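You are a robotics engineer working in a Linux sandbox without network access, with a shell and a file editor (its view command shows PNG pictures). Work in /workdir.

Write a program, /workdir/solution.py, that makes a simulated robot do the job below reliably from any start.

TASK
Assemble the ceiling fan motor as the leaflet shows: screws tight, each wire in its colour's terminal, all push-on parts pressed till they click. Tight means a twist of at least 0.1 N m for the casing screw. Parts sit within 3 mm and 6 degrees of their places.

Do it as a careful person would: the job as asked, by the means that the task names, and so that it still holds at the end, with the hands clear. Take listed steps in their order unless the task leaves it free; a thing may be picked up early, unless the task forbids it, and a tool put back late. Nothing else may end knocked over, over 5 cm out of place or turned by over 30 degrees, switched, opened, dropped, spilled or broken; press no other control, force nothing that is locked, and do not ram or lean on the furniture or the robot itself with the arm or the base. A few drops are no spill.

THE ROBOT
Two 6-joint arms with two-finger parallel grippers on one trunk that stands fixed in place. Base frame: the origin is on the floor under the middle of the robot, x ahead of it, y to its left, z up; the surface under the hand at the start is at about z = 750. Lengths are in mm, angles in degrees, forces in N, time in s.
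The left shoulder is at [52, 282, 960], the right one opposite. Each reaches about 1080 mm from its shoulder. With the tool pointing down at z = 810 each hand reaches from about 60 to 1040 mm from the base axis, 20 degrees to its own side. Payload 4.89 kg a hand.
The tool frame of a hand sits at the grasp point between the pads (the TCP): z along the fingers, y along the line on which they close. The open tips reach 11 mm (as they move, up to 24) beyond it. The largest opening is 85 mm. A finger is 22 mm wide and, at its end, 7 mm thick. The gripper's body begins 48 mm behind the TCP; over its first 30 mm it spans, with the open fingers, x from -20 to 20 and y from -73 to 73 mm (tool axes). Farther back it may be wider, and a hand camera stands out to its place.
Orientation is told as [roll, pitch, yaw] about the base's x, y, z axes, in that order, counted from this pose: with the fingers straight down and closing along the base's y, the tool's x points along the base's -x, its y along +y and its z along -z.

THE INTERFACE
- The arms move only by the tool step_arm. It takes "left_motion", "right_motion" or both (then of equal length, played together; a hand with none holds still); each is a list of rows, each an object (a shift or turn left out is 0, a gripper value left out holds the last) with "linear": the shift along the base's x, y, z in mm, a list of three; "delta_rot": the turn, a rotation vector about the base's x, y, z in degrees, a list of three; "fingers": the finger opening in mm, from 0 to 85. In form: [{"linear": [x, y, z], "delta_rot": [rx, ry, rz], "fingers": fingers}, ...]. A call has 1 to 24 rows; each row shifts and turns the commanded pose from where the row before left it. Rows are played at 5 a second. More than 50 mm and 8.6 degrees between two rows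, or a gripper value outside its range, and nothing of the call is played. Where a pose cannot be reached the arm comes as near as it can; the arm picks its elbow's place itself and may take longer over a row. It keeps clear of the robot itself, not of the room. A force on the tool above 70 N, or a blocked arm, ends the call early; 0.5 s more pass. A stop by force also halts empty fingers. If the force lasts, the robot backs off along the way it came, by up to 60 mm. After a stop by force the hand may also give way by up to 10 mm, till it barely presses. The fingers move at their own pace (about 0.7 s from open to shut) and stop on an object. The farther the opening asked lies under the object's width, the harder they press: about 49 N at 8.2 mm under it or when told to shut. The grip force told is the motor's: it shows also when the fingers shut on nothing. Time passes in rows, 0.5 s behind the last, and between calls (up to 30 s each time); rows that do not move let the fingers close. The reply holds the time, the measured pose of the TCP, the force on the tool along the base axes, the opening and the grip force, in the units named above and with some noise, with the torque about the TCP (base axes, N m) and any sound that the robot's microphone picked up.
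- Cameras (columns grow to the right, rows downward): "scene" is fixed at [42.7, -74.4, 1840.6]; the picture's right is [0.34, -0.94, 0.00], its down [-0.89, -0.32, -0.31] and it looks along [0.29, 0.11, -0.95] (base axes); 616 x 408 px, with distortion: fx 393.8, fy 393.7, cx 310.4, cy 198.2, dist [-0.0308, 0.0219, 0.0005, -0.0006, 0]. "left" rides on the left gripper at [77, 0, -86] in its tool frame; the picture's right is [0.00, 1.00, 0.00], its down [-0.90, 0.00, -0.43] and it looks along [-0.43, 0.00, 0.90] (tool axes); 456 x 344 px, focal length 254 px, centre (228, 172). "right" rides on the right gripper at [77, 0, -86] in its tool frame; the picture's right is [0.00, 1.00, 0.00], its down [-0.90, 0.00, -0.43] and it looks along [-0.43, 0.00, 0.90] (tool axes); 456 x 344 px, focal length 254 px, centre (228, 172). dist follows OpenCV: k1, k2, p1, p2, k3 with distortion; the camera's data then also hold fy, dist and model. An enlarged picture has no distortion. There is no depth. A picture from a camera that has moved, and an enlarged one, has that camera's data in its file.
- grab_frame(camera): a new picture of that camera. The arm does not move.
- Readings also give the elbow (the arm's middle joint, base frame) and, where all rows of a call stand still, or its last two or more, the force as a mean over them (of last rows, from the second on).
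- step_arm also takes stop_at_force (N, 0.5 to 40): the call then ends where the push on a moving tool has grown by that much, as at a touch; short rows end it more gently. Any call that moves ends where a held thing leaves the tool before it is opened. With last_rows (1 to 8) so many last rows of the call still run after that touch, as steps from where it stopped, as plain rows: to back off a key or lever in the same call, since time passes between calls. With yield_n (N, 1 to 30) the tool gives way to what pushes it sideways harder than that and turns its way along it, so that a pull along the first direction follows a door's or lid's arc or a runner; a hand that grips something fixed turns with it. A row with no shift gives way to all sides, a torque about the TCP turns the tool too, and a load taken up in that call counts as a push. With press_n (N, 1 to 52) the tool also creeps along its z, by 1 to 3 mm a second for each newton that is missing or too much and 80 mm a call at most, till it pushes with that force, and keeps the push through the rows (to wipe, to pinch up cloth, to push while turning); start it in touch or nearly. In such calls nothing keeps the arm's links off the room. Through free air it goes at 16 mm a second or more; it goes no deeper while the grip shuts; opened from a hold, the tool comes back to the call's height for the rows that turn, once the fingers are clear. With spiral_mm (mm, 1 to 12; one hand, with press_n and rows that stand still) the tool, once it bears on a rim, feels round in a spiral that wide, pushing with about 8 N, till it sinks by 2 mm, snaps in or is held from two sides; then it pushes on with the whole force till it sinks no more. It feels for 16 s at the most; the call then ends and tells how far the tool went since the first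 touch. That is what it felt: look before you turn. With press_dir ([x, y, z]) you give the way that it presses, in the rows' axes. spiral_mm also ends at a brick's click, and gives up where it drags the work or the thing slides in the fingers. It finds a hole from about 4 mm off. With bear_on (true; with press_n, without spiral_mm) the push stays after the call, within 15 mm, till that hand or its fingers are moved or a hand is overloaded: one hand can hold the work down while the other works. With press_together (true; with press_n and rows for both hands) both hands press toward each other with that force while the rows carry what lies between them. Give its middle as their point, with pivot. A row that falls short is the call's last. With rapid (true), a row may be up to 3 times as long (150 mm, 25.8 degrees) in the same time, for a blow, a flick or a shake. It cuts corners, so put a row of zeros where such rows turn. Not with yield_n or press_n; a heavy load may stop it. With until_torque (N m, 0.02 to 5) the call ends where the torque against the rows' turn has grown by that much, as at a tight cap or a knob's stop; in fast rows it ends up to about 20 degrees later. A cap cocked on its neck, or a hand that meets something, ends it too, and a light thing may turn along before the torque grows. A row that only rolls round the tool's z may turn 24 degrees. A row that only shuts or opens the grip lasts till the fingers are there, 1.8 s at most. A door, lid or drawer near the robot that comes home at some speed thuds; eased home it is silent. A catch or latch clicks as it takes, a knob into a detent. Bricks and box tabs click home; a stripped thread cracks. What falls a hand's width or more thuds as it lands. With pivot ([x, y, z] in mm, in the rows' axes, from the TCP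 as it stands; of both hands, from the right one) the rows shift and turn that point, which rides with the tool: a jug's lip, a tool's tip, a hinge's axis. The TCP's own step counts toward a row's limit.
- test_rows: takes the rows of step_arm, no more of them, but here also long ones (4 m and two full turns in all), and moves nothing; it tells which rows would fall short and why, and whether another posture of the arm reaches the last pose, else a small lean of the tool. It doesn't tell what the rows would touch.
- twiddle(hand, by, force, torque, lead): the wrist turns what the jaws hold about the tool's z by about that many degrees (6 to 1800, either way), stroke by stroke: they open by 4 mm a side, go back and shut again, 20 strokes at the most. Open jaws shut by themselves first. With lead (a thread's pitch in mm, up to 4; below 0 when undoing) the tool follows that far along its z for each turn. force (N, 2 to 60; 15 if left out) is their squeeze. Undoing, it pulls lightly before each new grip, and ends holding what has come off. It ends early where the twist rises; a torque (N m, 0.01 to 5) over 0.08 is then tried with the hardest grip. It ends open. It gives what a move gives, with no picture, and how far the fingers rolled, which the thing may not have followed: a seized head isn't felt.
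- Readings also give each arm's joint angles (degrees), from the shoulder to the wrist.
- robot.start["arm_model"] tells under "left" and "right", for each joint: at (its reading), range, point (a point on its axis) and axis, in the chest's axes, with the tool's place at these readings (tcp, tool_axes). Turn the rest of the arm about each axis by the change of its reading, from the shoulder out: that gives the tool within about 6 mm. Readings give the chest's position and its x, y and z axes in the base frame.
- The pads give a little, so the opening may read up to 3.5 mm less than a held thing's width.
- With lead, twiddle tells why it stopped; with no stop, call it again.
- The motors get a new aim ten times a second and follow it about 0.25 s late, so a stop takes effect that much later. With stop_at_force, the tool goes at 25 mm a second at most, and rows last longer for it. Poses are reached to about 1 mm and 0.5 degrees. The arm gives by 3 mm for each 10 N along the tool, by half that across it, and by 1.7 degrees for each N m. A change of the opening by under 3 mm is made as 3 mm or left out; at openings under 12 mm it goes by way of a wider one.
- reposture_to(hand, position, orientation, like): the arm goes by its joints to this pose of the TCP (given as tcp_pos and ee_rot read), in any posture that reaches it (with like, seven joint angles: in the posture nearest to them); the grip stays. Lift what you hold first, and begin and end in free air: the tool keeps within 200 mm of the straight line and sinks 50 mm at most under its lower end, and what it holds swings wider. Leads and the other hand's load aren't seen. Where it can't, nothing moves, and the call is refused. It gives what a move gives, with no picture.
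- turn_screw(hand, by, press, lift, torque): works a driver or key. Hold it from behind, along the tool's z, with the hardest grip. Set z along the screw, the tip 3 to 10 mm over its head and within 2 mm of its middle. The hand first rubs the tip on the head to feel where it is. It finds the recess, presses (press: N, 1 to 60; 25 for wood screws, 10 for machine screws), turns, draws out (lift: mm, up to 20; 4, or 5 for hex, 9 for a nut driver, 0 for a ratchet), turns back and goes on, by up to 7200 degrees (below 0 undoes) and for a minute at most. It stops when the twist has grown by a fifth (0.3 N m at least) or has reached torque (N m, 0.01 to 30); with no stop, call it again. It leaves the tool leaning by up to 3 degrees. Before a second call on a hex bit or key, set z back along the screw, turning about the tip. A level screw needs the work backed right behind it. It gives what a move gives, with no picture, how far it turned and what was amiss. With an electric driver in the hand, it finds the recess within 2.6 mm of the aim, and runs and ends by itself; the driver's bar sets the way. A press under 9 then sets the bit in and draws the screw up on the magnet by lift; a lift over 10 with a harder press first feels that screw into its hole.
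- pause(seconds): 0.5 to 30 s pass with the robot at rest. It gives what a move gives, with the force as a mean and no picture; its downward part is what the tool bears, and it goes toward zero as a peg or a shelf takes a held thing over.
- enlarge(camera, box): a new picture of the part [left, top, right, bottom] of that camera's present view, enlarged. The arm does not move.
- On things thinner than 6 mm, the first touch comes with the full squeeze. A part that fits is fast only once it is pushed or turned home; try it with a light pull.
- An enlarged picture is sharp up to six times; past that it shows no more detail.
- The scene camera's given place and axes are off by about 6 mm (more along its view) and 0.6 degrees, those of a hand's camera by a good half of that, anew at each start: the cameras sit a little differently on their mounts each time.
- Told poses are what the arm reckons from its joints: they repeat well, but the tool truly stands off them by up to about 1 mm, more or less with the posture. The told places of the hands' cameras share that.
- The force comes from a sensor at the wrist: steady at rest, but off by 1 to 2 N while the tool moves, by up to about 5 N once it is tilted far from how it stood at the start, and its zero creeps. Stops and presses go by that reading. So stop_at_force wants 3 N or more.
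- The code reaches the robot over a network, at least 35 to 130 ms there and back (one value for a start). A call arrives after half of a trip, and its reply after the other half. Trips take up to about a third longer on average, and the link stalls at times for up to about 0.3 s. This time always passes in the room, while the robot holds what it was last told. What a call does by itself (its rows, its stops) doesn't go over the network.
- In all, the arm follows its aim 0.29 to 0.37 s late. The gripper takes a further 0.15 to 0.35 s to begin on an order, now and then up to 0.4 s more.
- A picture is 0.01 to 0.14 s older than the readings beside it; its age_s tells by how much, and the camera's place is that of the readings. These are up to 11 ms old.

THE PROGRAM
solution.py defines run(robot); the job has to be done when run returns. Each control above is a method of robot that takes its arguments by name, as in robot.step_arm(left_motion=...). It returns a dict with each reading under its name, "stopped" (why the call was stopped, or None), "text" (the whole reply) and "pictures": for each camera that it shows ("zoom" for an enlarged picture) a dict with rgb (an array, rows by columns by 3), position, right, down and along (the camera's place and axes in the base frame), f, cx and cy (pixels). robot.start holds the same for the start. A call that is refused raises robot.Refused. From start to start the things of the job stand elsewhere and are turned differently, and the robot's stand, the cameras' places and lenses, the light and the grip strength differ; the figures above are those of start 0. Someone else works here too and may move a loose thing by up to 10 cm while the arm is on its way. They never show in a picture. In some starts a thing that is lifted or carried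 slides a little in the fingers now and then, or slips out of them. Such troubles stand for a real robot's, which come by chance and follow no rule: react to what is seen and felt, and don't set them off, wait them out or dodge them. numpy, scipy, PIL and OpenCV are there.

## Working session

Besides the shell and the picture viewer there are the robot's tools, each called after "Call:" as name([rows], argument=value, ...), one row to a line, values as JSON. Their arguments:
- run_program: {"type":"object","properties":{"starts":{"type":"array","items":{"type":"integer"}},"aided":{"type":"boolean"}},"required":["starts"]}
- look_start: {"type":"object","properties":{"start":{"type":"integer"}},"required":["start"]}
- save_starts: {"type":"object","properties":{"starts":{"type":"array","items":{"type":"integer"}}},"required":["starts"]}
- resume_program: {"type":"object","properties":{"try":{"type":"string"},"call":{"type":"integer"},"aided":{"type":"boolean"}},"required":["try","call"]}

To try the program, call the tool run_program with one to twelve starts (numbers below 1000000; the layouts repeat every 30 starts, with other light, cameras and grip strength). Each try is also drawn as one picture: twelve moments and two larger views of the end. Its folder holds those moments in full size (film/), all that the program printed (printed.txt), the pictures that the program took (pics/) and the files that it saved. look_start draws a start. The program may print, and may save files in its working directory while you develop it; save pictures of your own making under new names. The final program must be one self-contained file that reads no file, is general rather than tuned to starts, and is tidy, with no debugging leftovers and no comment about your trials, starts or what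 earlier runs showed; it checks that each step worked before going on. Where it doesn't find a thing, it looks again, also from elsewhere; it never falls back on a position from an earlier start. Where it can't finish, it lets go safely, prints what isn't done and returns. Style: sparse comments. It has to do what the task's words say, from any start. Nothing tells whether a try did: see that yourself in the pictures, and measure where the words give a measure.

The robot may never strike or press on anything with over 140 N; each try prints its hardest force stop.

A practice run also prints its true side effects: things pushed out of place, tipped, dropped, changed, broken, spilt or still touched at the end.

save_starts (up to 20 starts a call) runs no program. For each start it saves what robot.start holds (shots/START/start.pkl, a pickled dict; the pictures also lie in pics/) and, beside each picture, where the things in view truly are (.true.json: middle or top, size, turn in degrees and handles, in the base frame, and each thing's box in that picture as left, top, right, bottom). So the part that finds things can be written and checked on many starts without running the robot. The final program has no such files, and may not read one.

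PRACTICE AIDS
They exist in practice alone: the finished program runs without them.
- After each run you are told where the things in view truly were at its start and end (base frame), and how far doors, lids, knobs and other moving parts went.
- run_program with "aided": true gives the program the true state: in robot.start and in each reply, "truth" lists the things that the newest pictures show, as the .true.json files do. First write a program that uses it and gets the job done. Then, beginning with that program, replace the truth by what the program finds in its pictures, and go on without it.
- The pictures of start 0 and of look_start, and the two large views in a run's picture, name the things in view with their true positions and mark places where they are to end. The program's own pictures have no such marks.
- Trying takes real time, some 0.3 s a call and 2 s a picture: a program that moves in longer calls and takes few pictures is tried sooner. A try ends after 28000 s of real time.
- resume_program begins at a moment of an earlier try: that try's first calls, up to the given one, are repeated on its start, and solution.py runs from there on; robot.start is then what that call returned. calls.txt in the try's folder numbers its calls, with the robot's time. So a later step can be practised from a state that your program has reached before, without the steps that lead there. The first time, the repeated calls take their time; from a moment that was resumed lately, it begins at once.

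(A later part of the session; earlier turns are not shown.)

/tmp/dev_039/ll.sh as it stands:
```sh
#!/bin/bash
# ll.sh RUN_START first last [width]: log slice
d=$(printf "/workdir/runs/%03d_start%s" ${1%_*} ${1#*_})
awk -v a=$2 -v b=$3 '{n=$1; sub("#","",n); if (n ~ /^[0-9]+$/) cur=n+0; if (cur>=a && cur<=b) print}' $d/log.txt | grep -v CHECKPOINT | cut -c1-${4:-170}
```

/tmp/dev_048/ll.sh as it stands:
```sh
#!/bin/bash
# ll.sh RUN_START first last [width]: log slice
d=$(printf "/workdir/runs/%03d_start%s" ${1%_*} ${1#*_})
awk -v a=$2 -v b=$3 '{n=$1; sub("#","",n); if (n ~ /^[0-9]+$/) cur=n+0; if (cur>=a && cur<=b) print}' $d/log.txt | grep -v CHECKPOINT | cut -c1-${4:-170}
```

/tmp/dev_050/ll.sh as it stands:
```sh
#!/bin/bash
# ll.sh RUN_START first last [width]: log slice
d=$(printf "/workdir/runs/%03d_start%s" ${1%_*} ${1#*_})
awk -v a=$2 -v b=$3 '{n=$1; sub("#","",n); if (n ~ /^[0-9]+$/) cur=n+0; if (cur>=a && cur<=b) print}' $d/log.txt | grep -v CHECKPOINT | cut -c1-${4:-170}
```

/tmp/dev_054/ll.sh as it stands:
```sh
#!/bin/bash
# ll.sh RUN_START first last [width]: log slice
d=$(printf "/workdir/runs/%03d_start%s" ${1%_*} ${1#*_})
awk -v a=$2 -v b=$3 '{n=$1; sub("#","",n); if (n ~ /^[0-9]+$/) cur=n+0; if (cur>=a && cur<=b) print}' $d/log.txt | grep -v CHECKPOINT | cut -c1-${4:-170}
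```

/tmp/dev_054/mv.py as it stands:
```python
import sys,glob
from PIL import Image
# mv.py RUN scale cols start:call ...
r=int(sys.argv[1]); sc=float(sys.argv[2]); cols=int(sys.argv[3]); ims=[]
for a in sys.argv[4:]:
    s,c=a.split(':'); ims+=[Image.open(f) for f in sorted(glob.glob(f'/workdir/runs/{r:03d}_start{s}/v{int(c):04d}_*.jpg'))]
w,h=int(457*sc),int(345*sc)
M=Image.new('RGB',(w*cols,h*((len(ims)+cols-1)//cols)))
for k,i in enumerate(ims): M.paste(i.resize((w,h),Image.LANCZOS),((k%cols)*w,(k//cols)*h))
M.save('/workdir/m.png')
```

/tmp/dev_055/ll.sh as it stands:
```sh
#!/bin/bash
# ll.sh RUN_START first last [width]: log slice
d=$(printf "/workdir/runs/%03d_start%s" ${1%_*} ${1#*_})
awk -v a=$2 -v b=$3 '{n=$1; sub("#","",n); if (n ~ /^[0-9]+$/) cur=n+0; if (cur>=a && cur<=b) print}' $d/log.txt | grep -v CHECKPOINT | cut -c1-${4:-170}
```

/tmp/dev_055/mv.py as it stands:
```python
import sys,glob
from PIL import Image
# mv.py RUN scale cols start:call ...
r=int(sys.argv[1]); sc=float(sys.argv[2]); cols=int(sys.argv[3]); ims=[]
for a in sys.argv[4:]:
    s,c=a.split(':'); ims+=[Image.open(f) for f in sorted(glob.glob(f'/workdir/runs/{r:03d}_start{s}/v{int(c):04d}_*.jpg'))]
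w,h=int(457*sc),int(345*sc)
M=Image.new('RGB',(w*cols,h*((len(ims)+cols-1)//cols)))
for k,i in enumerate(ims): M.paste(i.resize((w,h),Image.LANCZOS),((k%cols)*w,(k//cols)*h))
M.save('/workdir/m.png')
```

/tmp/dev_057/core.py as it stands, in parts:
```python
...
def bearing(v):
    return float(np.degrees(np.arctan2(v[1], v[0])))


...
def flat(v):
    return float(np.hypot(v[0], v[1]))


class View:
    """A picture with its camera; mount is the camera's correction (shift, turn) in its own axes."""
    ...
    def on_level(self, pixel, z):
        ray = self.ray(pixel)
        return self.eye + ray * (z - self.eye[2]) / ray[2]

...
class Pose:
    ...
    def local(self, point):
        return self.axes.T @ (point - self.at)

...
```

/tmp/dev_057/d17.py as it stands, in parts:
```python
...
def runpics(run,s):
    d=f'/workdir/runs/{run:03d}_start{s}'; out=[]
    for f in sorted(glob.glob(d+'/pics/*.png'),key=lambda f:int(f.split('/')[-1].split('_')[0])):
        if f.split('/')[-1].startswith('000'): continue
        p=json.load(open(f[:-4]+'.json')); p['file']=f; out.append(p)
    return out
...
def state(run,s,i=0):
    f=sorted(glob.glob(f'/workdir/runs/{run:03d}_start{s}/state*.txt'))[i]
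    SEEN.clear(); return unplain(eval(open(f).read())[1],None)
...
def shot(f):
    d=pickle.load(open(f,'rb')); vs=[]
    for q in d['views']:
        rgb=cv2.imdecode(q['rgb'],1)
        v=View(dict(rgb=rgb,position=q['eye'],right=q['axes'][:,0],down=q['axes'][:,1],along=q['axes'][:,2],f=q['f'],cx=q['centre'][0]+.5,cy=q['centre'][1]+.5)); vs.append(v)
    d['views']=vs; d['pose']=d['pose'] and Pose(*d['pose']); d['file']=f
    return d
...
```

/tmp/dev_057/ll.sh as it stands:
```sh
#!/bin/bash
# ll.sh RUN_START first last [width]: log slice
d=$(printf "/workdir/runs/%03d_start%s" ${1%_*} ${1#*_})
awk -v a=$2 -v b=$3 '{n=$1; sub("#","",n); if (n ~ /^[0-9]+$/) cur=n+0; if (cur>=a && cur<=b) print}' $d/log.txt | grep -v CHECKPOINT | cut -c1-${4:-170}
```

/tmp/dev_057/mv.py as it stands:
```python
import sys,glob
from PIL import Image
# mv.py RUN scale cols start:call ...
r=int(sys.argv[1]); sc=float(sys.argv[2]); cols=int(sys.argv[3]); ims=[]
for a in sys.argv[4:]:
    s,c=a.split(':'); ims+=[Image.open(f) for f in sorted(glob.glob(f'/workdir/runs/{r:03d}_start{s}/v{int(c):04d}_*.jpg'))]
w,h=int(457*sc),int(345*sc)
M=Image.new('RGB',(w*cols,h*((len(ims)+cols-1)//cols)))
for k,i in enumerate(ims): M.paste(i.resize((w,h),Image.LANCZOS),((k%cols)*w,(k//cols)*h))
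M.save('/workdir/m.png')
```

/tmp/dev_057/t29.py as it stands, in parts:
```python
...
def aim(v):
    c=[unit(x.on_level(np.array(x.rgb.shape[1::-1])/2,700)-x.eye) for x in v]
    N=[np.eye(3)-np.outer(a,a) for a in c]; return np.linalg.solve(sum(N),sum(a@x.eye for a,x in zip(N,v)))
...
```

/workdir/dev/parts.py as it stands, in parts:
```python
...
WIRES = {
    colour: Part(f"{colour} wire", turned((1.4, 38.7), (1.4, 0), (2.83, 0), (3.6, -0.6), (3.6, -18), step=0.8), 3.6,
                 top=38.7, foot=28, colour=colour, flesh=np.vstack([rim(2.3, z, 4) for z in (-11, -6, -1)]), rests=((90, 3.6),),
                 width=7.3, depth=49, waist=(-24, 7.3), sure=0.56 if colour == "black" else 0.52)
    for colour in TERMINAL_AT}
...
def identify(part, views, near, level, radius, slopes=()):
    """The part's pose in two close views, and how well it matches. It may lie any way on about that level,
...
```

View /workdir/m.png

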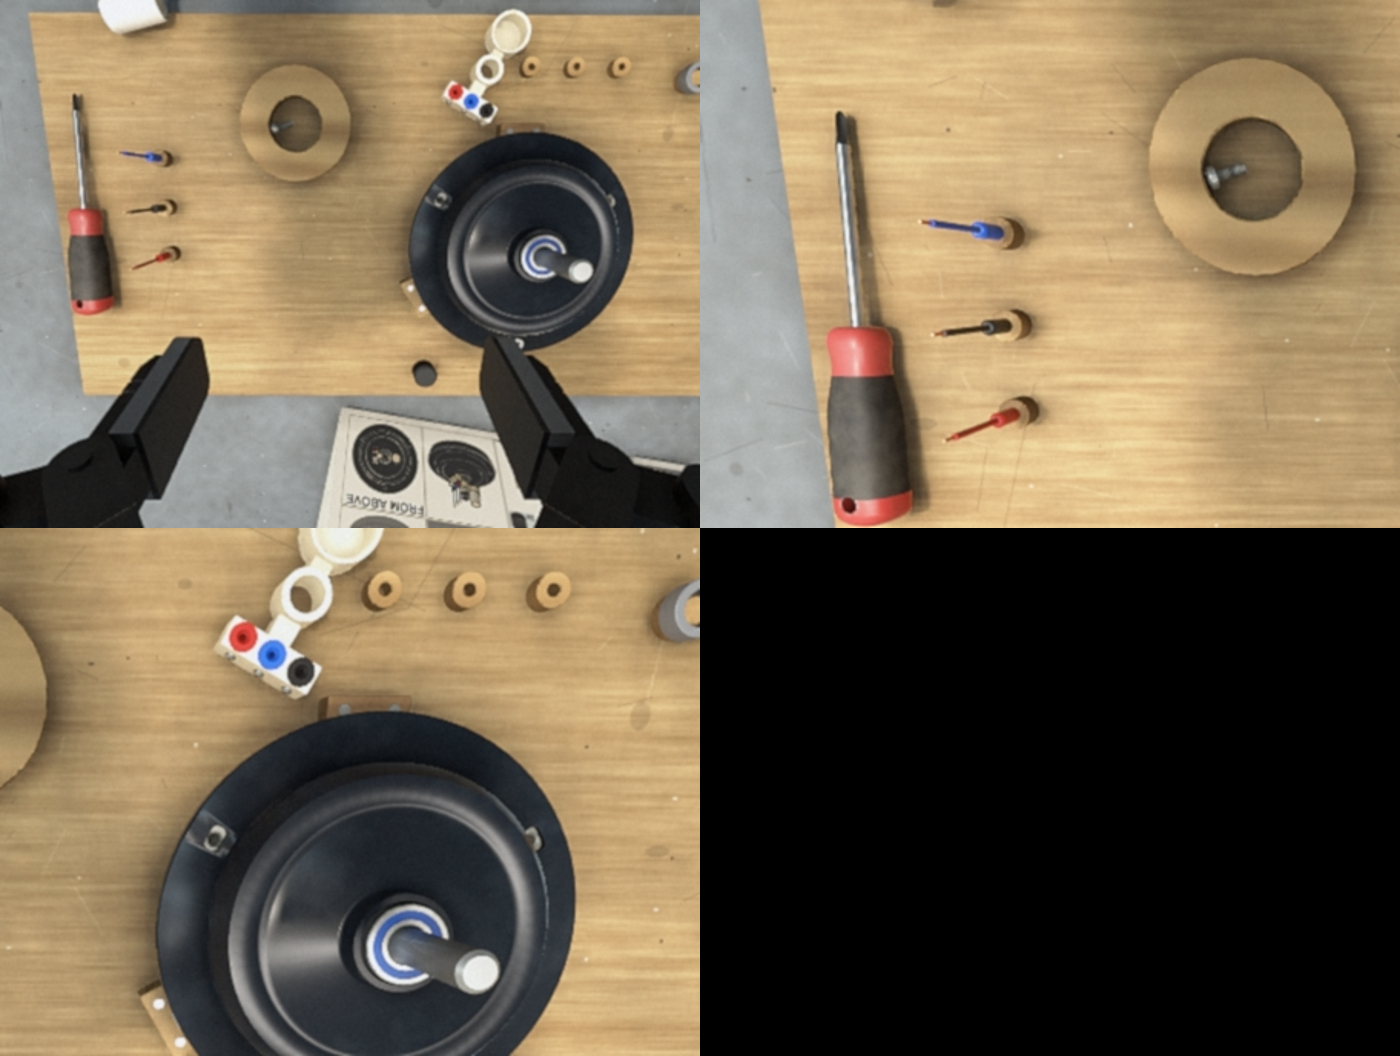

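```bash
cd /workdir && cat dev/d17.py | head -30; sed -n '/^class View/,/^def /p' dev/core.py | head -90; for x in "283 terminal" "286 shaft.cap" "292 stop.collar" "292 black.wire"; do set -- $x; echo == $1 $2; grep -n "FAILED" runs/061_start$1/log.txt | cut -c1-120; done
```

```text
# survey views of a run: loads pics + state
import pickle,glob,cv2,sys,json
exec(open('/workdir/dev/util.py').read())
for f in ('core','parts','arm','setup','bench'): exec(open(f'/workdir/dev/{f}.py').read())
def runpics(run,s):
    d=f'/workdir/runs/{run:03d}_start{s}'; out=[]
    for f in sorted(glob.glob(d+'/pics/*.png'),key=lambda f:int(f.split('/')[-1].split('_')[0])):
        if f.split('/')[-1].startswith('000'): continue
        p=json.load(open(f[:-4]+'.json')); p['file']=f; out.append(p)
    return out
exec(open('/workdir/dev/dbg.py').read().replace("open('log.txt', 'w', buffering=1)","None"))
class Fitter: pass
def state(run,s,i=0):
    f=sorted(glob.glob(f'/workdir/runs/{run:03d}_start{s}/state*.txt'))[i]
    SEEN.clear(); return unplain(eval(open(f).read())[1],None)
def survey(run,s):
    j=state(run,s); P=runpics(run,s); views=[]
    for i,p in enumerate(P[:40]):
        if round(p['f'])==254 and i>0 and round(P[i+1]['f'])>400 and len(views)<12:
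            arm=j.left if 'left' in p['file'] else j.right
            for q in P[i:i+3]:
                q['rgb']=np.array(Image.open(q['file']).convert('RGB')); views.append(View(q,arm.mount,arm.offset))
    return j,views
def shot(f):
    d=pickle.load(open(f,'rb')); vs=[]
    for q in d['views']:
        rgb=cv2.imdecode(q['rgb'],1)
        v=View(dict(rgb=rgb,position=q['eye'],right=q['axes'][:,0],down=q['axes'][:,1],along=q['axes'][:,2],f=q['f'],cx=q['centre'][0]+.5,cy=q['centre'][1]+.5)); vs.append(v)
    d['views']=vs; d['pose']=d['pose'] and Pose(*d['pose']); d['file']=f
    return d
class View:
    """A picture with its camera; mount is the camera's correction (shift, turn) in its own axes."""

    def __init__(self, picture, mount=np.zeros(6), offset=np.zeros(3)):
        self.rgb = np.asarray(picture["rgb"], np.float32)[..., :3]
        self.told = (np.array(picture["position"], float) + offset,
                     np.array([picture["right"], picture["down"], picture["along"]], float).T)
        self.f = float(picture["f"])
        self.centre = vec(picture["cx"], picture["cy"]) - 0.5
        self.size = vec(self.rgb.shape[1], self.rgb.shape[0])
        self.log = np.log(cv2.GaussianBlur(self.rgb, (0, 0), 0.8) + 12)
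        self.eye = self.told[0] + self.told[1] @ mount[:3]
        self.axes = self.told[1] @ turn(mount[3:])
        self.cache = {}

    def rebase(self, frame):
        self.eye, self.axes = frame.local(self.eye), frame.axes.T @ self.axes
        return self

    def blurred(self, sigma):
        sigma = round(2 * sigma) / 2
        if sigma not in self.cache:
            self.cache[sigma] = cv2.GaussianBlur(self.log, (0, 0), sigma) if sigma > 0.9 else self.log
        return self.cache[sigma]

    def mask(self, colour):
        if colour not in self.cache:
            red, green, blue = np.moveaxis(self.log, 2, 0)
            tones = np.dstack([red - green, blue - green, green - np.percentile(green, 65)])
            low, high = np.array(COLOURS[colour]).T
            self.cache[colour] = np.all((tones > low) & (tones < high), axis=2).astype(np.float32)
        return self.cache[colour]

    def project(self, points):
        local = (np.asarray(points, float) - self.eye) @ self.axes
        return self.f * local[..., :2] / np.maximum(local[..., 2:], 1.0) + self.centre

    def ray(self, pixel):
        return unit(self.axes @ np.append((np.asarray(pixel) - self.centre) / self.f, 1))

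    def on_level(self, pixel, z):
        ray = self.ray(pixel)
        return self.eye + ray * (z - self.eye[2]) / ray[2]

    def scale(self, point):
        return self.f / np.linalg.norm(point - self.eye)

    def inside(self, pixels, margin=2):
        return np.all((pixels >= margin) & (pixels <= self.size - 1 - margin), axis=-1)

    def sample(self, image, pixels):
        grid = np.asarray(pixels, np.float32)
        grid = grid[None] if grid.ndim == 2 else grid
        out = cv2.remap(image, grid[..., 0], grid[..., 1], cv2.INTER_LINEAR, borderMode=cv2.BORDER_REPLICATE)
        return out[0] if np.ndim(pixels) == 2 else out


class Pose:
    def __init__(self, at, axes=np.eye(3)):
        self.at, self.axes = np.array(at, float), np.array(axes, float)

    @property
    def axis(self):
        return self.axes[:, 2]

    @property
    def tilt(self):
        return float(np.degrees(np.arccos(np.clip(self.axes[2, 2], -1, 1))))

    @property
    def yaw(self):
        return bearing((turn_onto(self.axis, UP) @ self.axes)[:, 0])

    def point(self, *local):
        return self.at + self.axes @ vec(*local)

    def local(self, point):
        return self.axes.T @ (point - self.at)

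    def edges(self, edges):
        return np.hstack([edges[:, :3] @ self.axes.T + self.at, edges[:, 3:] @ self.axes.T])

    def shifted(self, shift):
        return Pose(self.at + shift, self.axes)

    def nudged(self, change):
        return Pose(self.at + change[:3], turn(change[3:]) @ self.axes)

    def inverse(self):
        return Pose(-self.axes.T @ self.at, self.axes.T)
== 283 terminal
969:#1009 t1713 FAILED Stuck('the terminal holder is not to be found')
== 286 shaft.cap
455:#534 t1018 FAILED Stuck('the spacer is not to be found')
1172:#1206 t2226 FAILED Stuck('the screw is not to be found')
2058:#2151 t4168 FAILED Stuck('the rubber cap is not to be found')
== 292 stop.collar
1085:#1110 t2014 FAILED Stuck('the stop collar is not to be found')
1653:#1654 t3057 FAILED Stuck('the blue wire does not click home')
1894:#1952 t3720 FAILED Stuck('the black wire is not to be found')
== 292 black.wire
1085:#1110 t2014 FAILED Stuck('the stop collar is not to be found')
1653:#1654 t3057 FAILED Stuck('the blue wire does not click home')
1894:#1952 t3720 FAILED Stuck('the black wire is not to be found')
```

```bash
cd /workdir && f(){ dev/ll.sh $1 $2 $3 150 | grep "^#\|truth.*$4" | grep -v "measure" | uniq | head -${5:-28}; }; echo 283; f 61_283 915 1009 terminal 24; echo 286; f 61_286 1990 2151 "shaft cap" 30; echo 292; f 61_292 960 1110 collar 24; echo 292; f 61_292 1660 1952 "black wire" 40
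```

```text
283
#939 t1631 spot terminal holder ()
#965 t1653 spot terminal holder ()
#968 t1662 motor (([532.0,102.0,791.0] 0.13) ([540.0,112.0,814.0] 0.09) ([556.0,110.0,837.0] 0.08))
#975 t1675 inspect terminal holder right <529.6,103.5,799.7 t2.4 b151 y-127.7> 0.07
   truth nylon terminal holder [366,74,776] z[762,790] tilt 174 yaw -82
#1001 t1699 spot terminal holder ()
#1004 t1708 motor (([545.0,112.0,791.0] 0.12) ([540.0,114.0,814.0] 0.10) ([556.0,110.0,837.0] 0.08))
#1009 t1713 inspect terminal holder left <523.6,105.7,817.1 t0.7 b62 y-119.9> 0.07
   truth nylon terminal holder [366,74,776] z[762,790] tilt 174 yaw -82
#1009 t1713 FAILED Stuck('the terminal holder is not to be found')
286
#1994 t3807 inspect rubber cap right <481.0,-170.1,766.9 t91.8 b-4 y-4.5> 0.10
   truth rubber shaft cap [659,-23,770] z[762,779] tilt 0 yaw 146
#2002 t3822 inspect rubber cap left <574.4,135.5,792.2 t89.8 b86 y85.4> 0.17
   truth rubber shaft cap [659,-23,770] z[762,779] tilt 0 yaw 146
#2027 t3842 spot rubber cap (([91.0,-60.0] 0.85) ([-91.0,-207.0] 0.43))
#2029 t3846 motor (([578.0,35.0,790.0] 0.42) ([547.0,-48.0,785.0] 0.67) ([579.0,36.0,773.0] 0.36) ([538.0,23.0,813.0] 0.42) ([600.0,-55.0,808.0] 0.75)
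#2035 t3855 inspect rubber cap right <659.1,-23.5,779.6 t1.5 b-61 y-0.0> 0.48
   truth rubber shaft cap [659,-23,770] z[762,779] tilt 0 yaw 146
#2035 t3855 inspect rubber cap right <659.1,-23.5,779.6 t1.5 b-61 y-0.0> 0.48
   truth rubber shaft cap [659,-23,770] z[762,779] tilt 0 yaw 146
#2039 t3888 spot rubber cap (([91.0,-60.0] 0.59) ([11.0,-100.0] 0.49))
#2045 t3895 inspect rubber cap right <581.4,-59.2,793.2 t91.6 b-85 y-85.3> 0.14
   truth rubber shaft cap [659,-23,770] z[762,779] tilt 0 yaw 146
#2045 t3895 inspect rubber cap right <581.4,-59.2,793.2 t91.6 b-85 y-85.3> 0.14
   truth rubber shaft cap [659,-23,770] z[762,779] tilt 0 yaw 146
#2051 t3931 inspect rubber cap right <659.0,-23.5,779.4 t0.9 b-75 y-0.0> 0.49
   truth rubber shaft cap [659,-23,770] z[762,779] tilt 0 yaw 146
#2051 t3931 inspect rubber cap right <659.0,-23.5,779.4 t0.9 b-75 y-0.0> 0.49
   truth rubber shaft cap [659,-23,770] z[762,779] tilt 0 yaw 146
#2057 t3964 inspect rubber cap right <567.1,-61.6,830.6 t90.6 b-80 y-80.0> 0.13
   truth rubber shaft cap [659,-23,770] z[762,779] tilt 0 yaw 146
#2063 t3971 inspect rubber cap right <660.3,14.1,802.5 t88.1 b-14 y-13.6> 0.14
   truth rubber shaft cap [659,-23,770] z[762,779] tilt 0 yaw 146
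#2068 t3978 inspect rubber cap right <483.4,-167.5,743.0 t93.6 b6 y6.3> 0.11
   truth rubber shaft cap [659,-23,770] z[762,779] tilt 0 yaw 146
#2074 t3990 inspect rubber cap left <537.0,139.4,778.5 t90.9 b110 y110.0> 0.08
   truth rubber shaft cap [659,-23,770] z[762,779] tilt 0 yaw 146
#2099 t4009 spot rubber cap (([91.0,-60.0] 0.68) ([227.0,-108.0] 0.55))
#2101 t4013 motor (([577.0,35.0,790.0] 0.42) ([546.0,-48.0,785.0] 0.67) ([578.0,35.0,773.0] 0.36) ([537.0,22.0,813.0] 0.43) ([597.0,-56.0,808.0] 0.76)
#2107 t4021 inspect rubber cap right <659.2,-23.7,779.4 t2.2 b-59 y-0.0> 0.45
292
#984 t1762 spot stop collar (([-220.0,-25.0] 0.57) ([151.0,-375.0] 0.53))
#987 t1769 motor (([547.0,59.0,782.0] 0.74) ([538.0,60.0,805.0] 0.68) ([514.0,60.0,828.0] 0.61))
#994 t1782 inspect stop collar right <298.2,32.7,773.3 t41.5 b177 y-0.1> 0.40
   truth stop collar [387,166,774] z[762,787] tilt 90 yaw -157
#994 t1782 inspect stop collar right <300.0,33.0,768.4 t55.1 b179 y2.2> 0.41
   truth stop collar [387,166,774] z[762,787] tilt 90 yaw -157
#998 t1794 spot stop collar (([-219.0,-26.0] 0.66) ([-194.0,-0.0] 0.45))
#1003 t1800 inspect stop collar right <545.2,59.0,734.1 t0.2 b141 y-0.0> 0.08
   truth stop collar [387,166,774] z[762,787] tilt 90 yaw -157
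#1003 t1800 inspect stop collar right <526.0,63.5,773.6 t86.6 b-180 y1.5> 0.32
   truth stop collar [387,166,774] z[762,787] tilt 90 yaw -157
#1009 t1816 inspect stop collar right <299.4,32.9,770.1 t52.4 b173 y6.3> 0.40
   truth stop collar [387,166,774] z[762,787] tilt 90 yaw -157
#1009 t1816 inspect stop collar right <299.5,32.9,770.0 t52.0 b179 y0.3> 0.42
   truth stop collar [387,166,774] z[762,787] tilt 90 yaw -157
#1014 t1832 inspect stop collar right <666.9,-313.3,769.6 t3.3 b-152 y0.0> 0.20
   truth stop collar [387,166,774] z[762,787] tilt 90 yaw -157
#1014 t1832 inspect stop collar right <664.8,-312.6,765.4 t6.4 b-45 y2.6> 0.28
   truth stop collar [387,166,774] z[762,787] tilt 90 yaw -157
#1020 t1854 inspect stop collar left <387.6,166.2,770.1 t0.7 b146 y-0.0> 0.09
   truth stop collar [387,166,774] z[762,787] tilt 90 yaw -157
#1027 t1867 inspect stop collar right <320.5,59.4,776.5 t24.8 b127 y-1.7> 0.27
   truth stop collar [387,166,774] z[762,787] tilt 90 yaw -157
#1033 t1873 inspect stop collar right <295.7,-1.8,775.1 t2.8 b-46 y-0.0> 0.17
292
   truth black wire tail [479.0, -270.0, 798.0] z[765.0, 832.0] tilt 0 yaw -90.0
#1662 t3072 STEP 19 black wire
#1674 t3093 inspect black wire right <479.8,-270.5,793.8 t0.1 b77 y0.0> 0.82
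   truth black wire tail [479,-270,798] z[765,832] tilt 0 yaw -90
#1675 t3093 pick black wire right <479.8,-270.5,807.9 t180.0 b0 y180.0> 7.30 21.30 4.19
#1685 t3113 DROP black wire 6
#1690 t3121 TROUBLE Trouble('the black wire slipped out')
#1702 t3135 inspect black wire right <494.7,-148.0,764.7 t87.7 b-95 y-95.0> 0.52
   truth black wire tail [494,-164,766] z[761,770] tilt 90 yaw -5
#1702 t3135 inspect black wire right <494.7,-148.0,764.7 t87.7 b-95 y-95.0> 0.52
   truth black wire tail [494,-164,766] z[761,770] tilt 90 yaw -5
#1706 t3167 spot black wire (([-90.0,-219.0] 0.43) ([-113.0,-257.0] 0.33))
#1713 t3182 inspect black wire left <309.5,140.6,756.7 t92.0 b89 y99.3> 0.43
   truth black wire tail [494,-164,766] z[761,770] tilt 90 yaw -5
#1713 t3182 inspect black wire left <309.5,140.6,756.7 t92.0 b89 y99.3> 0.43
   truth black wire tail [494,-164,766] z[761,770] tilt 90 yaw -5
#1720 t3222 inspect black wire left <720.5,390.3,751.1 t89.1 b-1 y0.9> 0.42
   truth black wire tail [494,-164,766] z[761,770] tilt 90 yaw -5
#1726 t3234 inspect black wire right <400.6,-164.0,767.5 t0.6 b-57 y0.0> 0.31
   truth black wire tail [494,-164,766] z[761,770] tilt 90 yaw -5
#1731 t3239 inspect black wire right <395.3,-193.9,742.5 t91.8 b143 y142.9> 0.23
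   truth black wire tail [494,-164,766] z[761,770] tilt 90 yaw -5
#1737 t3245 inspect black wire right <426.9,-166.5,732.0 t92.7 b100 y100.1> 0.12
   truth black wire tail [494,-164,766] z[761,770] tilt 90 yaw -5
#1763 t3268 spot black wire (([221.0,341.0] 0.47) ([191.0,288.0] 0.43))
#1770 t3283 inspect black wire left <720.6,391.5,751.6 t95.6 b-4 y-4.0> 0.43
   truth black wire tail [494,-164,766] z[761,770] tilt 90 yaw -5
#1774 t3288 spot black wire (([190.0,259.0] 0.48) ([65.0,440.0] 0.46))
#1780 t3297 inspect black wire left <710.0,318.3,769.1 t95.7 b80 y79.4> 0.41
   truth black wire tail [494,-164,766] z[761,770] tilt 90 yaw -5
#1786 t3304 inspect black wire left <591.9,502.4,778.0 t91.9 b-2 y-1.7> 0.46
   truth black wire tail [494,-164,766] z[761,770] tilt 90 yaw -5
#1792 t3314 inspect black wire left <706.9,335.1,737.0 t87.3 b-88 y-87.5> 0.35
   truth black wire tail [494,-164,766] z[761,770] tilt 90 yaw -5
#1799 t3322 inspect black wire left <720.2,390.3,755.7 t86.0 b-2 y-1.5> 0.42
   truth black wire tail [494,-164,766] z[761,770] tilt 90 yaw -5
#1804 t3330 inspect black wire left <376.9,169.7,790.8 t0.5 b-88 y0.0> 0.37
   truth black wire tail [494,-164,766] z[761,770] tilt 90 yaw -5
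#1829 t3349 spot black wire (([-16.0,-390.0] 0.52) ([41.0,-390.0] 0.50))
#1832 t3359 motor (([524.0,138.0,800.0] 0.43) ([499.0,-23.0,776.0] 0.53) ([500.0,41.0,823.0] 0.43) ([497.0,-18.0,799.0] 0.53) ([472.0,-13.0,846.0] 0.4
```

```bash
cd /workdir && python3 dev/mv.py 61 1.0 4 286:2035 292:1702 292:1020 292:1713 && cat dev/parts.py
```

```text
@dataclass(eq=False)
class Part:
    """A thing's looks and measures in its own axes: z up as it is fitted, from -foot to top."""

    name: str
    shape: Callable
    radius: float
    top: float = 0.0
    foot: float = 0.0
    colour: str = None
    flesh: np.ndarray = None  # points that show the colour
    texture: Callable = None  # a shape of edges whose direction alone is sure
    period: float = 0.0  # the turn after which it looks the same; 0 if it is round
    rests: tuple = ()  # the ways it may lie: tilt, and height of its origin
    width: float = 0.0  # between the pads
    depth: float = 0.0  # of the finger tips below its top
    aside: float = 0.0  # of its axis from the pads' middle, along the tool's x
    waist: tuple = ()  # where along it the pads go when it lies, and its width there
    squeeze: float = 99.0  # how far under its width the fingers are sent
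    sure: float = 0.56  # the likeness from which on it counts as found
    weight: float = 0.0

    @property
    def extent(self):
        return max(self.radius, self.top, self.foot)

    @property
    def grain(self):
        return 0.3 + self.extent / 110

    def reaches(self, *sizes):
        return np.array(sizes) * (0.6 + self.extent / 70)

    def turns(self, tilt, grain):
        lever = self.radius if self.period else max(self.top, self.foot, self.radius) * np.sin(np.radians(tilt))
        period = self.period if self.period and not tilt else 360
        return np.linspace(0, period, max(1, int(np.radians(period) * lever / (2.6 * grain))), endpoint=False)


TABLE_DROP, TABLE_FRONT = 12.0, -235.0
BOLT_CIRCLE, ROTOR_WALL = 87.0, 68.3
CUP_AT = vec(0, 34, 0)
TERMINAL_AT = {"red": vec(-16, -30, 0), "blue": vec(0, -30, 0), "black": vec(16, -30, 0)}
SLOTS = thrice(rim(3.7, 0, 12, (0, 180), (BOLT_CIRCLE, 2.5)), rim(3.7, 0, 12, (180, 360), (BOLT_CIRCLE, -2.5)))
SHAFT = turned((6.35, 97.8), (7.95, 95.8), (7.95, 3.3), (12.25, 3.3), (12.25, 0), step=2)


def thread(eye):
    return np.vstack([rim(2.85, z, 3, (bearing(eye) - 45, bearing(eye) + 45)) for z in range(-9, 4)])


def cap_mouth(eye):
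    below = -17 - eye[2]
    return np.vstack([rim(9.6, -17, 60 * (below > 0)), rim(8.2, -15.6, 60 * (below > flat(eye)))])


def round_shaft(part):
    """The part without the edges that the shaft hides."""
    def shape(eye):
        edges, toward = part.shape(eye), heading(bearing(eye))
        return edges[(edges[:, :3] @ toward > 0) | (np.abs(edges[:, :3] @ np.cross(UP, toward)) > 9)]

    return replace(part, shape=shape)


SHAFT_TOP = Part("shaft", turned((6.35, 0), (7.95, -2), (7.95, -14), step=0.7), 8, foot=14)
SCREW_HOLE = Part("screw hole", rims((2.9, -0.6)), 2.9)
SCREW_HEAD = Part("screw head", turned((4.45, 0), (5.5, -1.5), (5.5, -4.2), step=0.4), 5.5, foot=4.2)
BIT = Part("bit", turned((3, 15.5), (3, 4), (0.7, 0), step=0.5), 3, top=15.5, colour="black", flesh=line([0, 0, 3], [0, 0, 13]))
SEAT = Part("bearing seat", rims((19.0, 0), (17.1, 0)), 19)
CASING_RIM = Part(
    "casing rim", joined(rims((95.65, 19)), thrice(rim(7, 19, 20, at=(BOLT_CIRCLE, 0)), rim(2.65, 19, 12, at=(BOLT_CIRCLE, 0)))),
    96, top=19, foot=11, period=120)
LOWER_CASING = replace(CASING_RIM, name="lower casing", shape=joined(CASING_RIM.shape, SEAT.shape, rims((75.2, 3), (64.6, -1))))
RED_BEARING = Part("red bearing", rims((15.55, 0), (13.47, 0), (8.68, 0), (6.6, 0), (5.9, -0.75)), 16, foot=10,
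                   colour="red", flesh=rim(11, 0, 12), width=32, depth=5)
BLUE_BEARING = Part("blue bearing", rims((17.05, 0), (15, 0), (11.07, 0), (9, 0), (8.3, -0.8)), 17.5, foot=11,
                    colour="blue", flesh=rim(13, 0, 12), width=35, depth=5)
ROTOR = Part("rotor", rims((72.15, 0), (64.6, 0), (74.35, -4), (62.4, -3.5)), 74.4, foot=20.5,
             colour="grey", flesh=rim(68.5, 0, 24), width=12.4, depth=16, sure=0.68, weight=5.4)
STATOR = Part("stator", joined(rims((61.1, 0), (55.9, 1), (44.2, 1), (6.35, 97.8)), SHAFT), 61, top=97.8, foot=23.2,
              colour="copper", flesh=rim(50, 1, 40), rests=((10.5, 21),), width=16, depth=45, sure=0.44, weight=11.7)
SPACER = Part("spacer", joined(turned((11.4, 8.5), (11.4, -8.5)), lambda eye: rim(9.03, np.sign(eye[2]) * 8.5)), 11.4,
              top=8.5, foot=8.5, colour="brass", flesh=rim(10.2, 7, 12), rests=((90, 11.4),), width=22.8, depth=5,
              waist=(-10.5, 22.8))
UPPER_CASING = Part(
    "upper casing", joined(rims((101.25, 0), (56.9, 25.9), (21.82, 38.5), (18.13, 39.15), (9.04, 32.3)), SLOTS),
    101.3, top=39.2, foot=4.3, colour="black", flesh=rim(45, 28, 24), period=120, width=43.5, depth=8, weight=4.3)
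SCREW = Part("screw", turned((4.45, 9.6), (5.5, 8.2), (5.5, 5.4), (2.9, 5.4), (2.9, -9.2), (2.2, -10.4), step=0.6),
             5.5, top=9.6, foot=10.4, colour="grey", flesh=line([0, 0, -8], [0, 0, 9], 8), texture=thread,
             rests=((80, 0), (55, 4), (30, 4), (180, 6)), width=11, depth=4.8, aside=-4, waist=(-10.5, 5.7), sure=0.58)
COLLAR = Part("stop collar", rims((13, -0.6), (8.95, 0), (8.27, -1.2)), 13, foot=10,
              colour="grey", flesh=rim(11, 0, 12), width=25.5, depth=8)
HOLDER = Part(
    "terminal holder", fixed(rim(11.8, 0, 40), rim(8.07, 0, 30), *[rim(r, -0.2, 50, at=CUP_AT) for r in (16.6, 15.1)],
                             *[rim(r, -0.45, int(4 * r), at=at) for at in TERMINAL_AT.values() for r in (6.7, 3.23)],
                             frame((-24, -37), (24, -23), -1.15)),
    51, foot=18, colour="blue", flesh=rim(4.5, 0, 8, at=TERMINAL_AT["blue"]), period=360, width=23.5, depth=13)
CAPACITOR = Part("capacitor", turned((13.55, 23), (13.55, -21.1), (11.45, -23), step=1.5), 13.6, top=23, foot=23,
                 colour="grey", flesh=line([0, 0, -20], [0, 0, 20], 8), rests=((90, 13.5),), width=27, depth=17,
                 waist=(-9, 27), sure=0.5)
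WIRES = {
    colour: Part(f"{colour} wire", turned((1.4, 38.7), (1.4, 0), (2.83, 0), (3.6, -0.6), (3.6, -18), step=0.8), 3.6,
                 top=38.7, foot=28, colour=colour, flesh=np.vstack([rim(2.3, z, 4) for z in (-11, -6, -1)]), rests=((90, 3.6),),
                 width=7.3, depth=49, waist=(-24, 7.3), sure=0.56 if colour == "black" else 0.52)
    for colour in TERMINAL_AT}
CAP = Part("rubber cap", joined(turned((10, 0), (11.95, -2.2), (12, -17)), cap_mouth), 12, foot=17, colour="black",
           flesh=rim(10, -3, 12), rests=((90, 12), (180, 0)), width=24, depth=7, waist=(-21, 24), squeeze=3.5)
DRIVER = Part(
    "screwdriver", turned((6, 102), (12.2, 98.5), (15.6, 92), (15.8, 89), (15.8, 44), (14, 34), (12.2, 24.5), (12.6, 10),
                          (12.1, 3), (7, 0), (3, 0), (3, -86.5), (3, -98), (0.7, -102), step=2, bands=(89, 24.5, -86.5)),
    16, top=102, foot=102, colour="red", flesh=line([0, 0, 4], [0, 0, 20], 6), rests=((85.5, 11),), width=31.5,
    depth=48, waist=(16, 24.8), sure=0.44)

# The most distinctive first: each one found rules out its place for the rest.
PARTS = [BLUE_BEARING, RED_BEARING, HOLDER, UPPER_CASING, STATOR, DRIVER, ROTOR, COLLAR, CAPACITOR, CAP, SPACER,
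         *WIRES.values(), SCREW]


def postures(part):
    return ((0, part.foot), *part.rests)


def outline(part, pose):
    """Upright cylinders that hold the part: top middle and radius."""
    brim = [(pose.point(*edge[:3]) + 6 * UP, 15) for edge in rim(part.radius - 8, 0, 24 * (pose.tilt > 15))]
    if part is STATOR:
        return [(pose.point(0, 0, 8), 63), (pose.point(0, 0, 50), 10), (pose.point(0, 0, part.top), 10), *brim]
    if part is UPPER_CASING:
        return [(pose.at, 102), (pose.point(0, 0, 27), 79), (pose.point(0, 0, part.top), 22), *brim]
    if part is HOLDER:
        return [(pose.at, 13), (pose.point(*CUP_AT), 17), *[(pose.point(*at), 10) for at in TERMINAL_AT.values()]]
    if pose.tilt < 20:
        return [(pose.point(0, 0, part.top), part.radius)]
    heights = np.linspace(-part.foot, part.top, int((part.top + part.foot) / max(part.radius, 6)) + 2)
    sizes = np.where((heights < -5) & (part is DRIVER), 5, part.radius)
    inward = np.clip(heights, 0.5 * sizes - part.foot, part.top - 0.5 * sizes)
    return [(pose.point(0, 0, z) + size * UP, size) for z, size in zip(inward, sizes)]


def open_ground(view, board, cylinders):
    """Where the view shows the table or the board rather than one of the cylinders."""
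    def paint(points, value):
        cv2.fillConvexPoly(mask, cv2.convexHull(np.clip(view.project(points), -5e3, 5e3).astype(np.int32)), value)

    mask = np.zeros(view.rgb.shape[:2], np.float32)
    below = board.local(view.eye)
    paint([board.point(np.clip(below[0] + x, TABLE_FRONT + 4, 295), np.clip(below[1] + y, -580, 580), -TABLE_DROP)
           for x in (-300, 300) for y in (-400, 400)], 1.0)
    for top, radius in cylinders:
        if flat(top - view.eye) < 500:
            paint(np.vstack([rim(radius + 2, z, 16, at=top)[:, :3] for z in (board.at[2], top[2])]), 0.0)
    return mask


def spot(part, views, board, cylinders):
    """Places in far views that look like the part, the likeliest first."""
    grain = max(0.9, part.extent / 30)
    knots = []
    for view in views:
        scale = view.f / (view.eye[2] - board.at[2])
        window = (int(2 * min(part.extent, 3 * part.radius) * scale) + 1,) * 2
        ground = open_ground(view, board, cylinders)
        a, b = [wave * ground for wave in edge_field(view.blurred(0.5 * grain * scale))]
        roundness = cv2.blur(np.hypot(a, b), window) - np.hypot(cv2.blur(a, window), cv2.blur(b, window))
        interest = roundness * np.minimum(cv2.blur(view.mask(part.colour) * ground, window), 0.15) * ground
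        for _ in range(12):
            _, value, _, pixel = cv2.minMaxLoc(interest)
            cv2.circle(interest, pixel, int(0.7 * window[0]), 0.0, -1)
            knots.append((value, view, pixel))
    found = []
    for value, view, pixel in sorted(knots, key=lambda knot: -knot[0])[:36 if part.colour == "grey" else 12]:
        for tilt, height in postures(part) if value > 0 else ():
            guess = Pose(view.on_level(pixel, board.at[2] + height), turn_y(tilt))
            found.append(search(part, guess, view, 0.8 * part.extent + 3, grain, turns=part.turns(tilt, grain)))
    places = []
    for pose, score in sorted(found, key=lambda entry: -entry[1]):
        fresh = all(flat(pose.at - other.at) > 0.7 * part.extent + 8 for other, _ in places)
        if fresh and score > 0.2 and board.local(pose.at)[0] > TABLE_FRONT + 2:
            places.append((pose, score))
    return places


def crossing(part, guess, views, radius):
    """Where the lines of sight to the part meet, and how well it matched in the worst view."""
    normal, moment, scores = np.zeros((3, 3)), np.zeros(3), []
    for view in views:
        seen, score = search(part, guess, view, radius, part.grain, normal=unit(view.eye - guess.at) if part is BIT else UP)
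        sight = unit(seen.at - view.eye)
        across = np.eye(3) - np.outer(sight, sight)
        normal, moment, scores = normal + across, moment + across @ view.eye, scores + [score]
    return np.linalg.solve(normal + 1e-3 * np.eye(3), moment + 1e-3 * guess.at), min(scores)


def by_slots(pose, views):
    """The upper casing's pose, turned about its axis to where its slots show."""
    changes = np.outer(np.arange(-60, 60, 0.25), np.append(np.zeros(3), pose.axis))
    return pose.nudged(changes[sum(rate_changes(SLOTS, pose, view, changes, 0.3)[0] for view in views).argmax()])


def pin_down(part, guess, views, radius=5.0, play=2.0):
    """The part's pose from two views and a guess that is good to radius (mm) and play (degrees); and the fit's quality."""
    spin = play if part.period or guess.tilt > 5 else 0.01
    start = Pose(crossing(part, guess, views, radius)[0], guess.axes)
    pose, share = fit_pose(part.shape, start, views, (2, 2, 3, play, play, spin), part.reaches(2.0, 1.2, 0.7, 0.5))
    return by_slots(pose, views) if part is UPPER_CASING else pose, share


def weakest_side(part, pose, view):
    """How well the picture's edges run with the part's, in the direction where they do so least."""
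    pixels, normals = trace(view, pose.edges(part.shape(pose.local(view.eye))))
    angle = 2 * np.arctan2(normals[:, 1], normals[:, 0])
    cosine, sine = [view.sample(wave, pixels) for wave in edge_field(view.blurred(0.5 * part.grain * view.scale(pose.at)))]
    weights = np.maximum(np.cos(angle - np.radians(np.arange(0, 360, 45))[:, None]), 0)
    weights = weights[weights.mean(1) > 0.1]
    return (weights @ (cosine * np.cos(angle) + sine * np.sin(angle)) / weights.sum(1)).min()


def likeness(part, pose, views, share):
    """A fit's merit: its edges' direction and place, and the colour in the view with the least glare."""
    if part.extent < 1.8 * part.radius:
        direction = np.mean([weakest_side(part, pose, view) for view in views])
    else:
        direction = np.mean([search(replace(part, colour=None), pose, view, 0, part.grain)[1] for view in views])
    cover = max(view.sample(view.mask(part.colour), view.project(pose.edges(part.flesh)[:, :3])).mean()
                for view in views) if part.colour else 1
    return float((direction + share) / 2 * min(1, 0.2 + 1.6 * cover))


def identify(part, views, near, level, radius, slopes=()):
    """The part's pose in two close views, and how well it matches. It may lie any way on about that level,
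    or be tipped by one of the slopes (rotations)."""
    grain = 0.35 + part.extent / 70
    sight = unit(near - views[0].eye)
    level_guesses, tipped_guesses = [], []
    for tilt, height in postures(part):
        plane = Pose(near + sight * (level + height - near[2]) / sight[2])
        sheets = [Sheet(view, part, plane, radius + 6, grain) for view in views]
        for slope in (None, *slopes) if not tilt else (None,):
            for angle in np.arange(0, 120, 1.5) if part.period == 120 else part.turns(tilt, grain):
                axes = turn_z(angle) @ turn_y(tilt)
                pose = Pose(plane.at, axes if slope is None else slope @ axes)
                hits = [sheet.best(pose, radius + 6 * i) for i, sheet in enumerate(sheets)]
                (level_guesses if slope is None else tipped_guesses).append((hits[0][1] + hits[1][1], hits[0][0]))
    fits = []
    for guesses in (level_guesses, tipped_guesses):
        for _, pose in sorted(guesses, key=lambda guess: -guess[0])[:6]:
            for reach in (12, 2):
                pose, share = pin_down(part, pose, views, reach, 8 if pose.tilt > 5 else 2)
            fits.append((pose, likeness(part, pose, views, share) - 0.03 * (guesses is tipped_guesses)))
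    return max(fits, key=lambda fit: fit[1])


def leanings(part):
    """The rotations by which a fallen round part may lean on something."""
    steepest = 125 if part.rests else 65 if part is UPPER_CASING else np.degrees(np.arctan2(45, part.radius))
    ways = 24 + min(part.extent, 40) * 1.6
    return [turn(tilt * heading(way)) for tilt in np.arange(12, steepest, 12)
            for way in np.linspace(0, 360, int(ways * np.sin(np.radians(tilt))) + 3, endpoint=False)]


def identify_fallen(part, views, near, level, radius):
    """Like identify, for a part that may lean on other things or lie on top of them."""
    grain = 0.35 + part.extent / 70
    sight = unit(near - views[0].eye)
    radius = max(radius, 0.65 * part.radius)
    slack = np.ones((2 * int(3.5 / grain) + 1,) * 2, np.uint8)
    attitudes = [turn_z(angle) for angle in part.turns(0, grain)] + ([] if part is HOLDER else leanings(part))
    guesses, fits = [], []
    for height in min(part.foot, part.radius) + np.linspace(0, max(65, 0.9 * part.radius), 6):
        plane = Pose(near + sight * (level + height - near[2]) / sight[2])
        first, second = [Sheet(view, part, plane, radius + 6, grain) for view in views]
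        for pose in [Pose(plane.at, axes) for axes in attitudes]:
            guesses.append(first.best(pose, radius, cv2.dilate(second.match(pose), slack)))
    for pose, _ in sorted(guesses, key=lambda guess: -guess[1])[:12]:
        pose, share = pin_down(part, home_in(part.shape, pose, views, grain), views, 1, 8)
        fits.append((pose, likeness(part, pose, views, share) - 0.04))
    return max(fits, key=lambda fit: fit[1])
```

View /workdir/m.png

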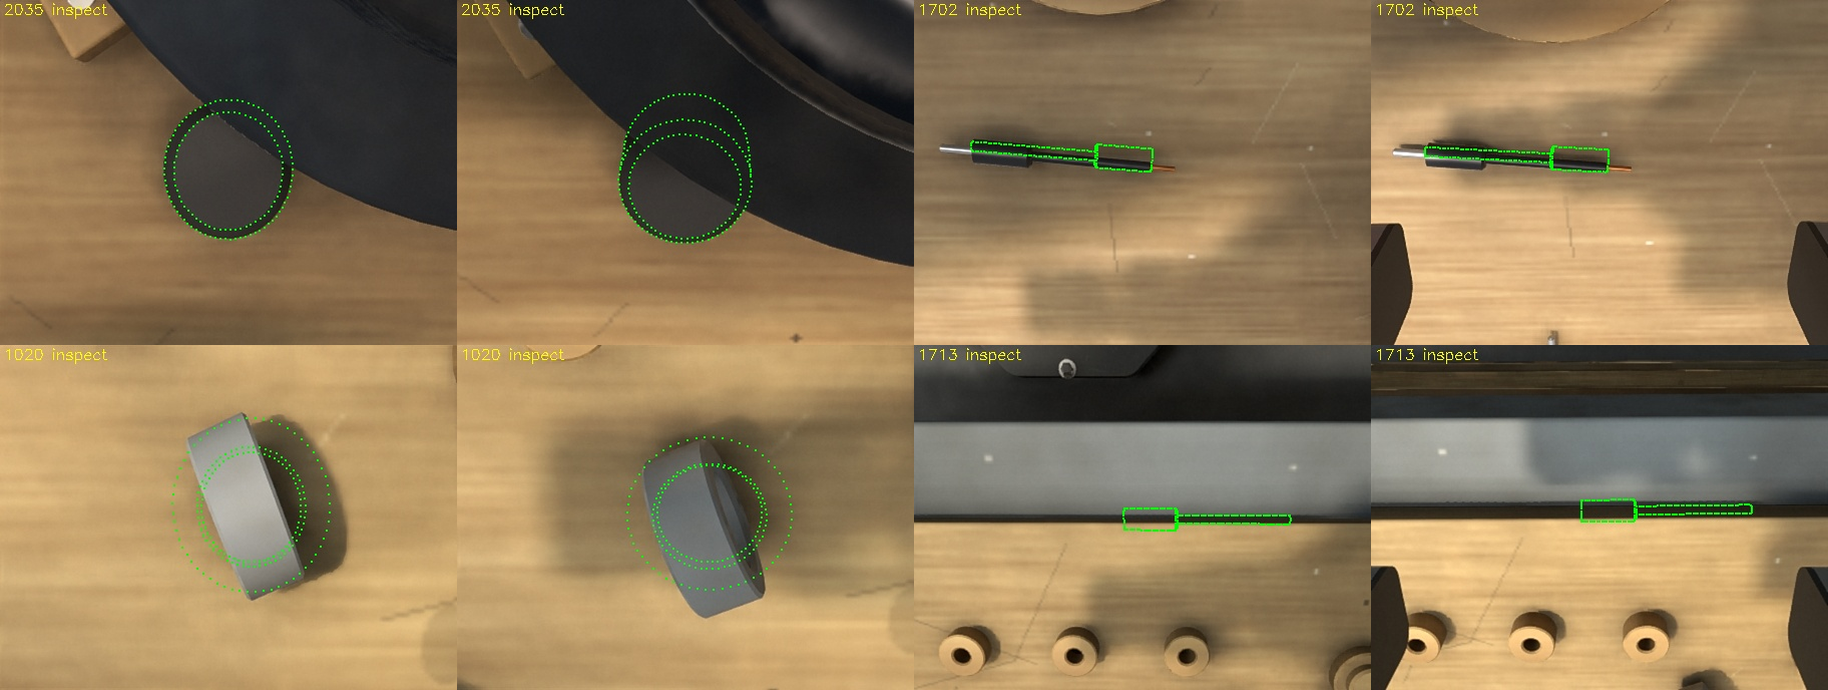

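```bash
cd /workdir && cat > dev/t45.py <<'E'
__name__='x'
exec(open('/workdir/dev/t29.py').read())
j=state(61,271); P=[p for p in runpics(61,271) if p['file'].endswith(('688_zoom.png','687_right.png'))]
for q in P:
    q['rgb']=np.array(Image.open(q['file']).convert('RGB')); v=View(q,j.right.mount,j.right.offset)
    if 'zoom' in q['file']:
        s=456/700
        for px in [(450,168),(655,168),(552,58),(552,275),(503,168),(602,168),(552,117),(552,220)]:
            p=j.bench.board.local(v.on_level(np.array(px)*v.size[0]/700,j.bench.board.at[2]+12)); print(p.round(1),round(flat(p-[-110,-205,0]),1))
print(j.bench.board.at)
d=shot('/workdir/runs/061_start292/d1702.pkl'); part=WIRES['black']; near=aim(d['views']); print(near)
for r in (23,35,46):
    t=time.time(); p,s=identify(part,d['views'],near+[0,0,0],762,r); print(r,p.at.round(1),round(p.tilt),round(bearing(p.axis)),round(s,2),round(time.time()-t,1))
    t=time.time(); p,s=identify(part,d['views'],near+[0,8,0],762,r); print(r,p.at.round(1),round(p.tilt),round(bearing(p.axis)),round(s,2),round(time.time()-t,1))
E
python3 dev/t45.py; dev/ll.sh 61_292 1684 1702 130 | grep -v truth
```

```text
[-110.4 -253.6   12. ] 48.6
[-110.6 -155.    12. ] 50.0
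[-159.4 -203.3   12. ] 49.4
[ -60.2 -205.9   12. ] 49.8
[-110.4 -228.1   12. ] 23.1
[-110.6 -180.5   12. ] 24.5
[-133.5 -204.    12. ] 23.5
[ -86.4 -205.2   12. ] 23.6
[413.35   9.89 761.87]
[ 500.19 -132.43  765.16]
23 [ 494.7 -148.   764.6] 88 -95 0.52 1.6
23 [ 494.7 -148.1  764.6] 88 -95 0.54 1.6
35 [ 494.9 -168.4  764.9] 90 85 0.82 1.8
35 [ 494.9 -168.4  764.9] 90 85 0.82 1.7
46 [ 494.9 -168.5  764.9] 90 85 0.82 1.8
46 [ 494.9 -168.4  764.9] 90 85 0.82 1.9
  1684 R5  p[478.5,-269.8,832.5] r[0.1,0.0,0.2] F[0.0,-0.3,0.4] op7.6 g42 
#1685 t3113 DROP black wire 6
  1686 R6  f=16 p[499.4,-132.9,866.7] r[-0.1,0.0,-0.3] F[0.2,-0.2,0.7] op15.9 g0 
  1687 R4  f=24 p[499.4,-132.9,866.8] r[0.0,-0.1,-0.3] F[0.0,-0.3,0.5] op24.0 g0 
  1688 R2  p[499.9,-132.8,897.1] r[0.0,-0.1,-0.3] F[-0.3,0.4,-0.3] op24.0 g0 
  1689 R1  f=0 p[499.9,-132.8,897.1] r[0.0,-0.1,-0.3] F[-0.3,0.3,-0.1] op0.0 g33 
  1690 R3  p[499.9,-132.8,897.1] r[0.0,-0.1,-0.3] F[-0.4,0.3,-0.3] op0.0 g33 
#1690 t3121 TROUBLE Trouble('the black wire slipped out')
  1692 R1  p[499.8,-132.9,902.0] r[0.0,-0.1,-0.3] F[0.0,0.3,-0.7] op0.0 g32 
  1693 R11  f=85 p[555.8,64.6,941.6] r[0.0,-0.1,-0.3] F[-1.1,0.1,0.3] op85.3 g0 
  1695 R1  p[555.7,64.7,943.3] r[0.0,-0.1,-0.3] F[-1.1,0.0,-0.1] op85.3 g0 
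  1696 R5  f=85 p[505.1,65.2,946.2] r[0.0,-0.1,0.2] F[0.0,0.3,-0.3] op85.3 g0 
#1697 t3128 measure terminal holder <517.1,63.1,864.3 t0.0 b-26 y-10.0> 0.32
  1699 R11  f=85 p[539.9,-132.7,850.7] r[0.0,-0.1,0.2] F[0.5,0.4,-0.2] op85.3 g0 
  1701 R5  f=85 p[489.0,-132.4,832.5] r[0.1,0.2,-0.2] F[0.4,-0.2,0.0] op85.3 g0 
#1702 t3135 inspect black wire right <494.7,-148.0,764.7 t87.7 b-95 y-95.0> 0.52
#1702 t3135 inspect black wire right <494.7,-148.0,764.7 t87.7 b-95 y-95.0> 0.52
```

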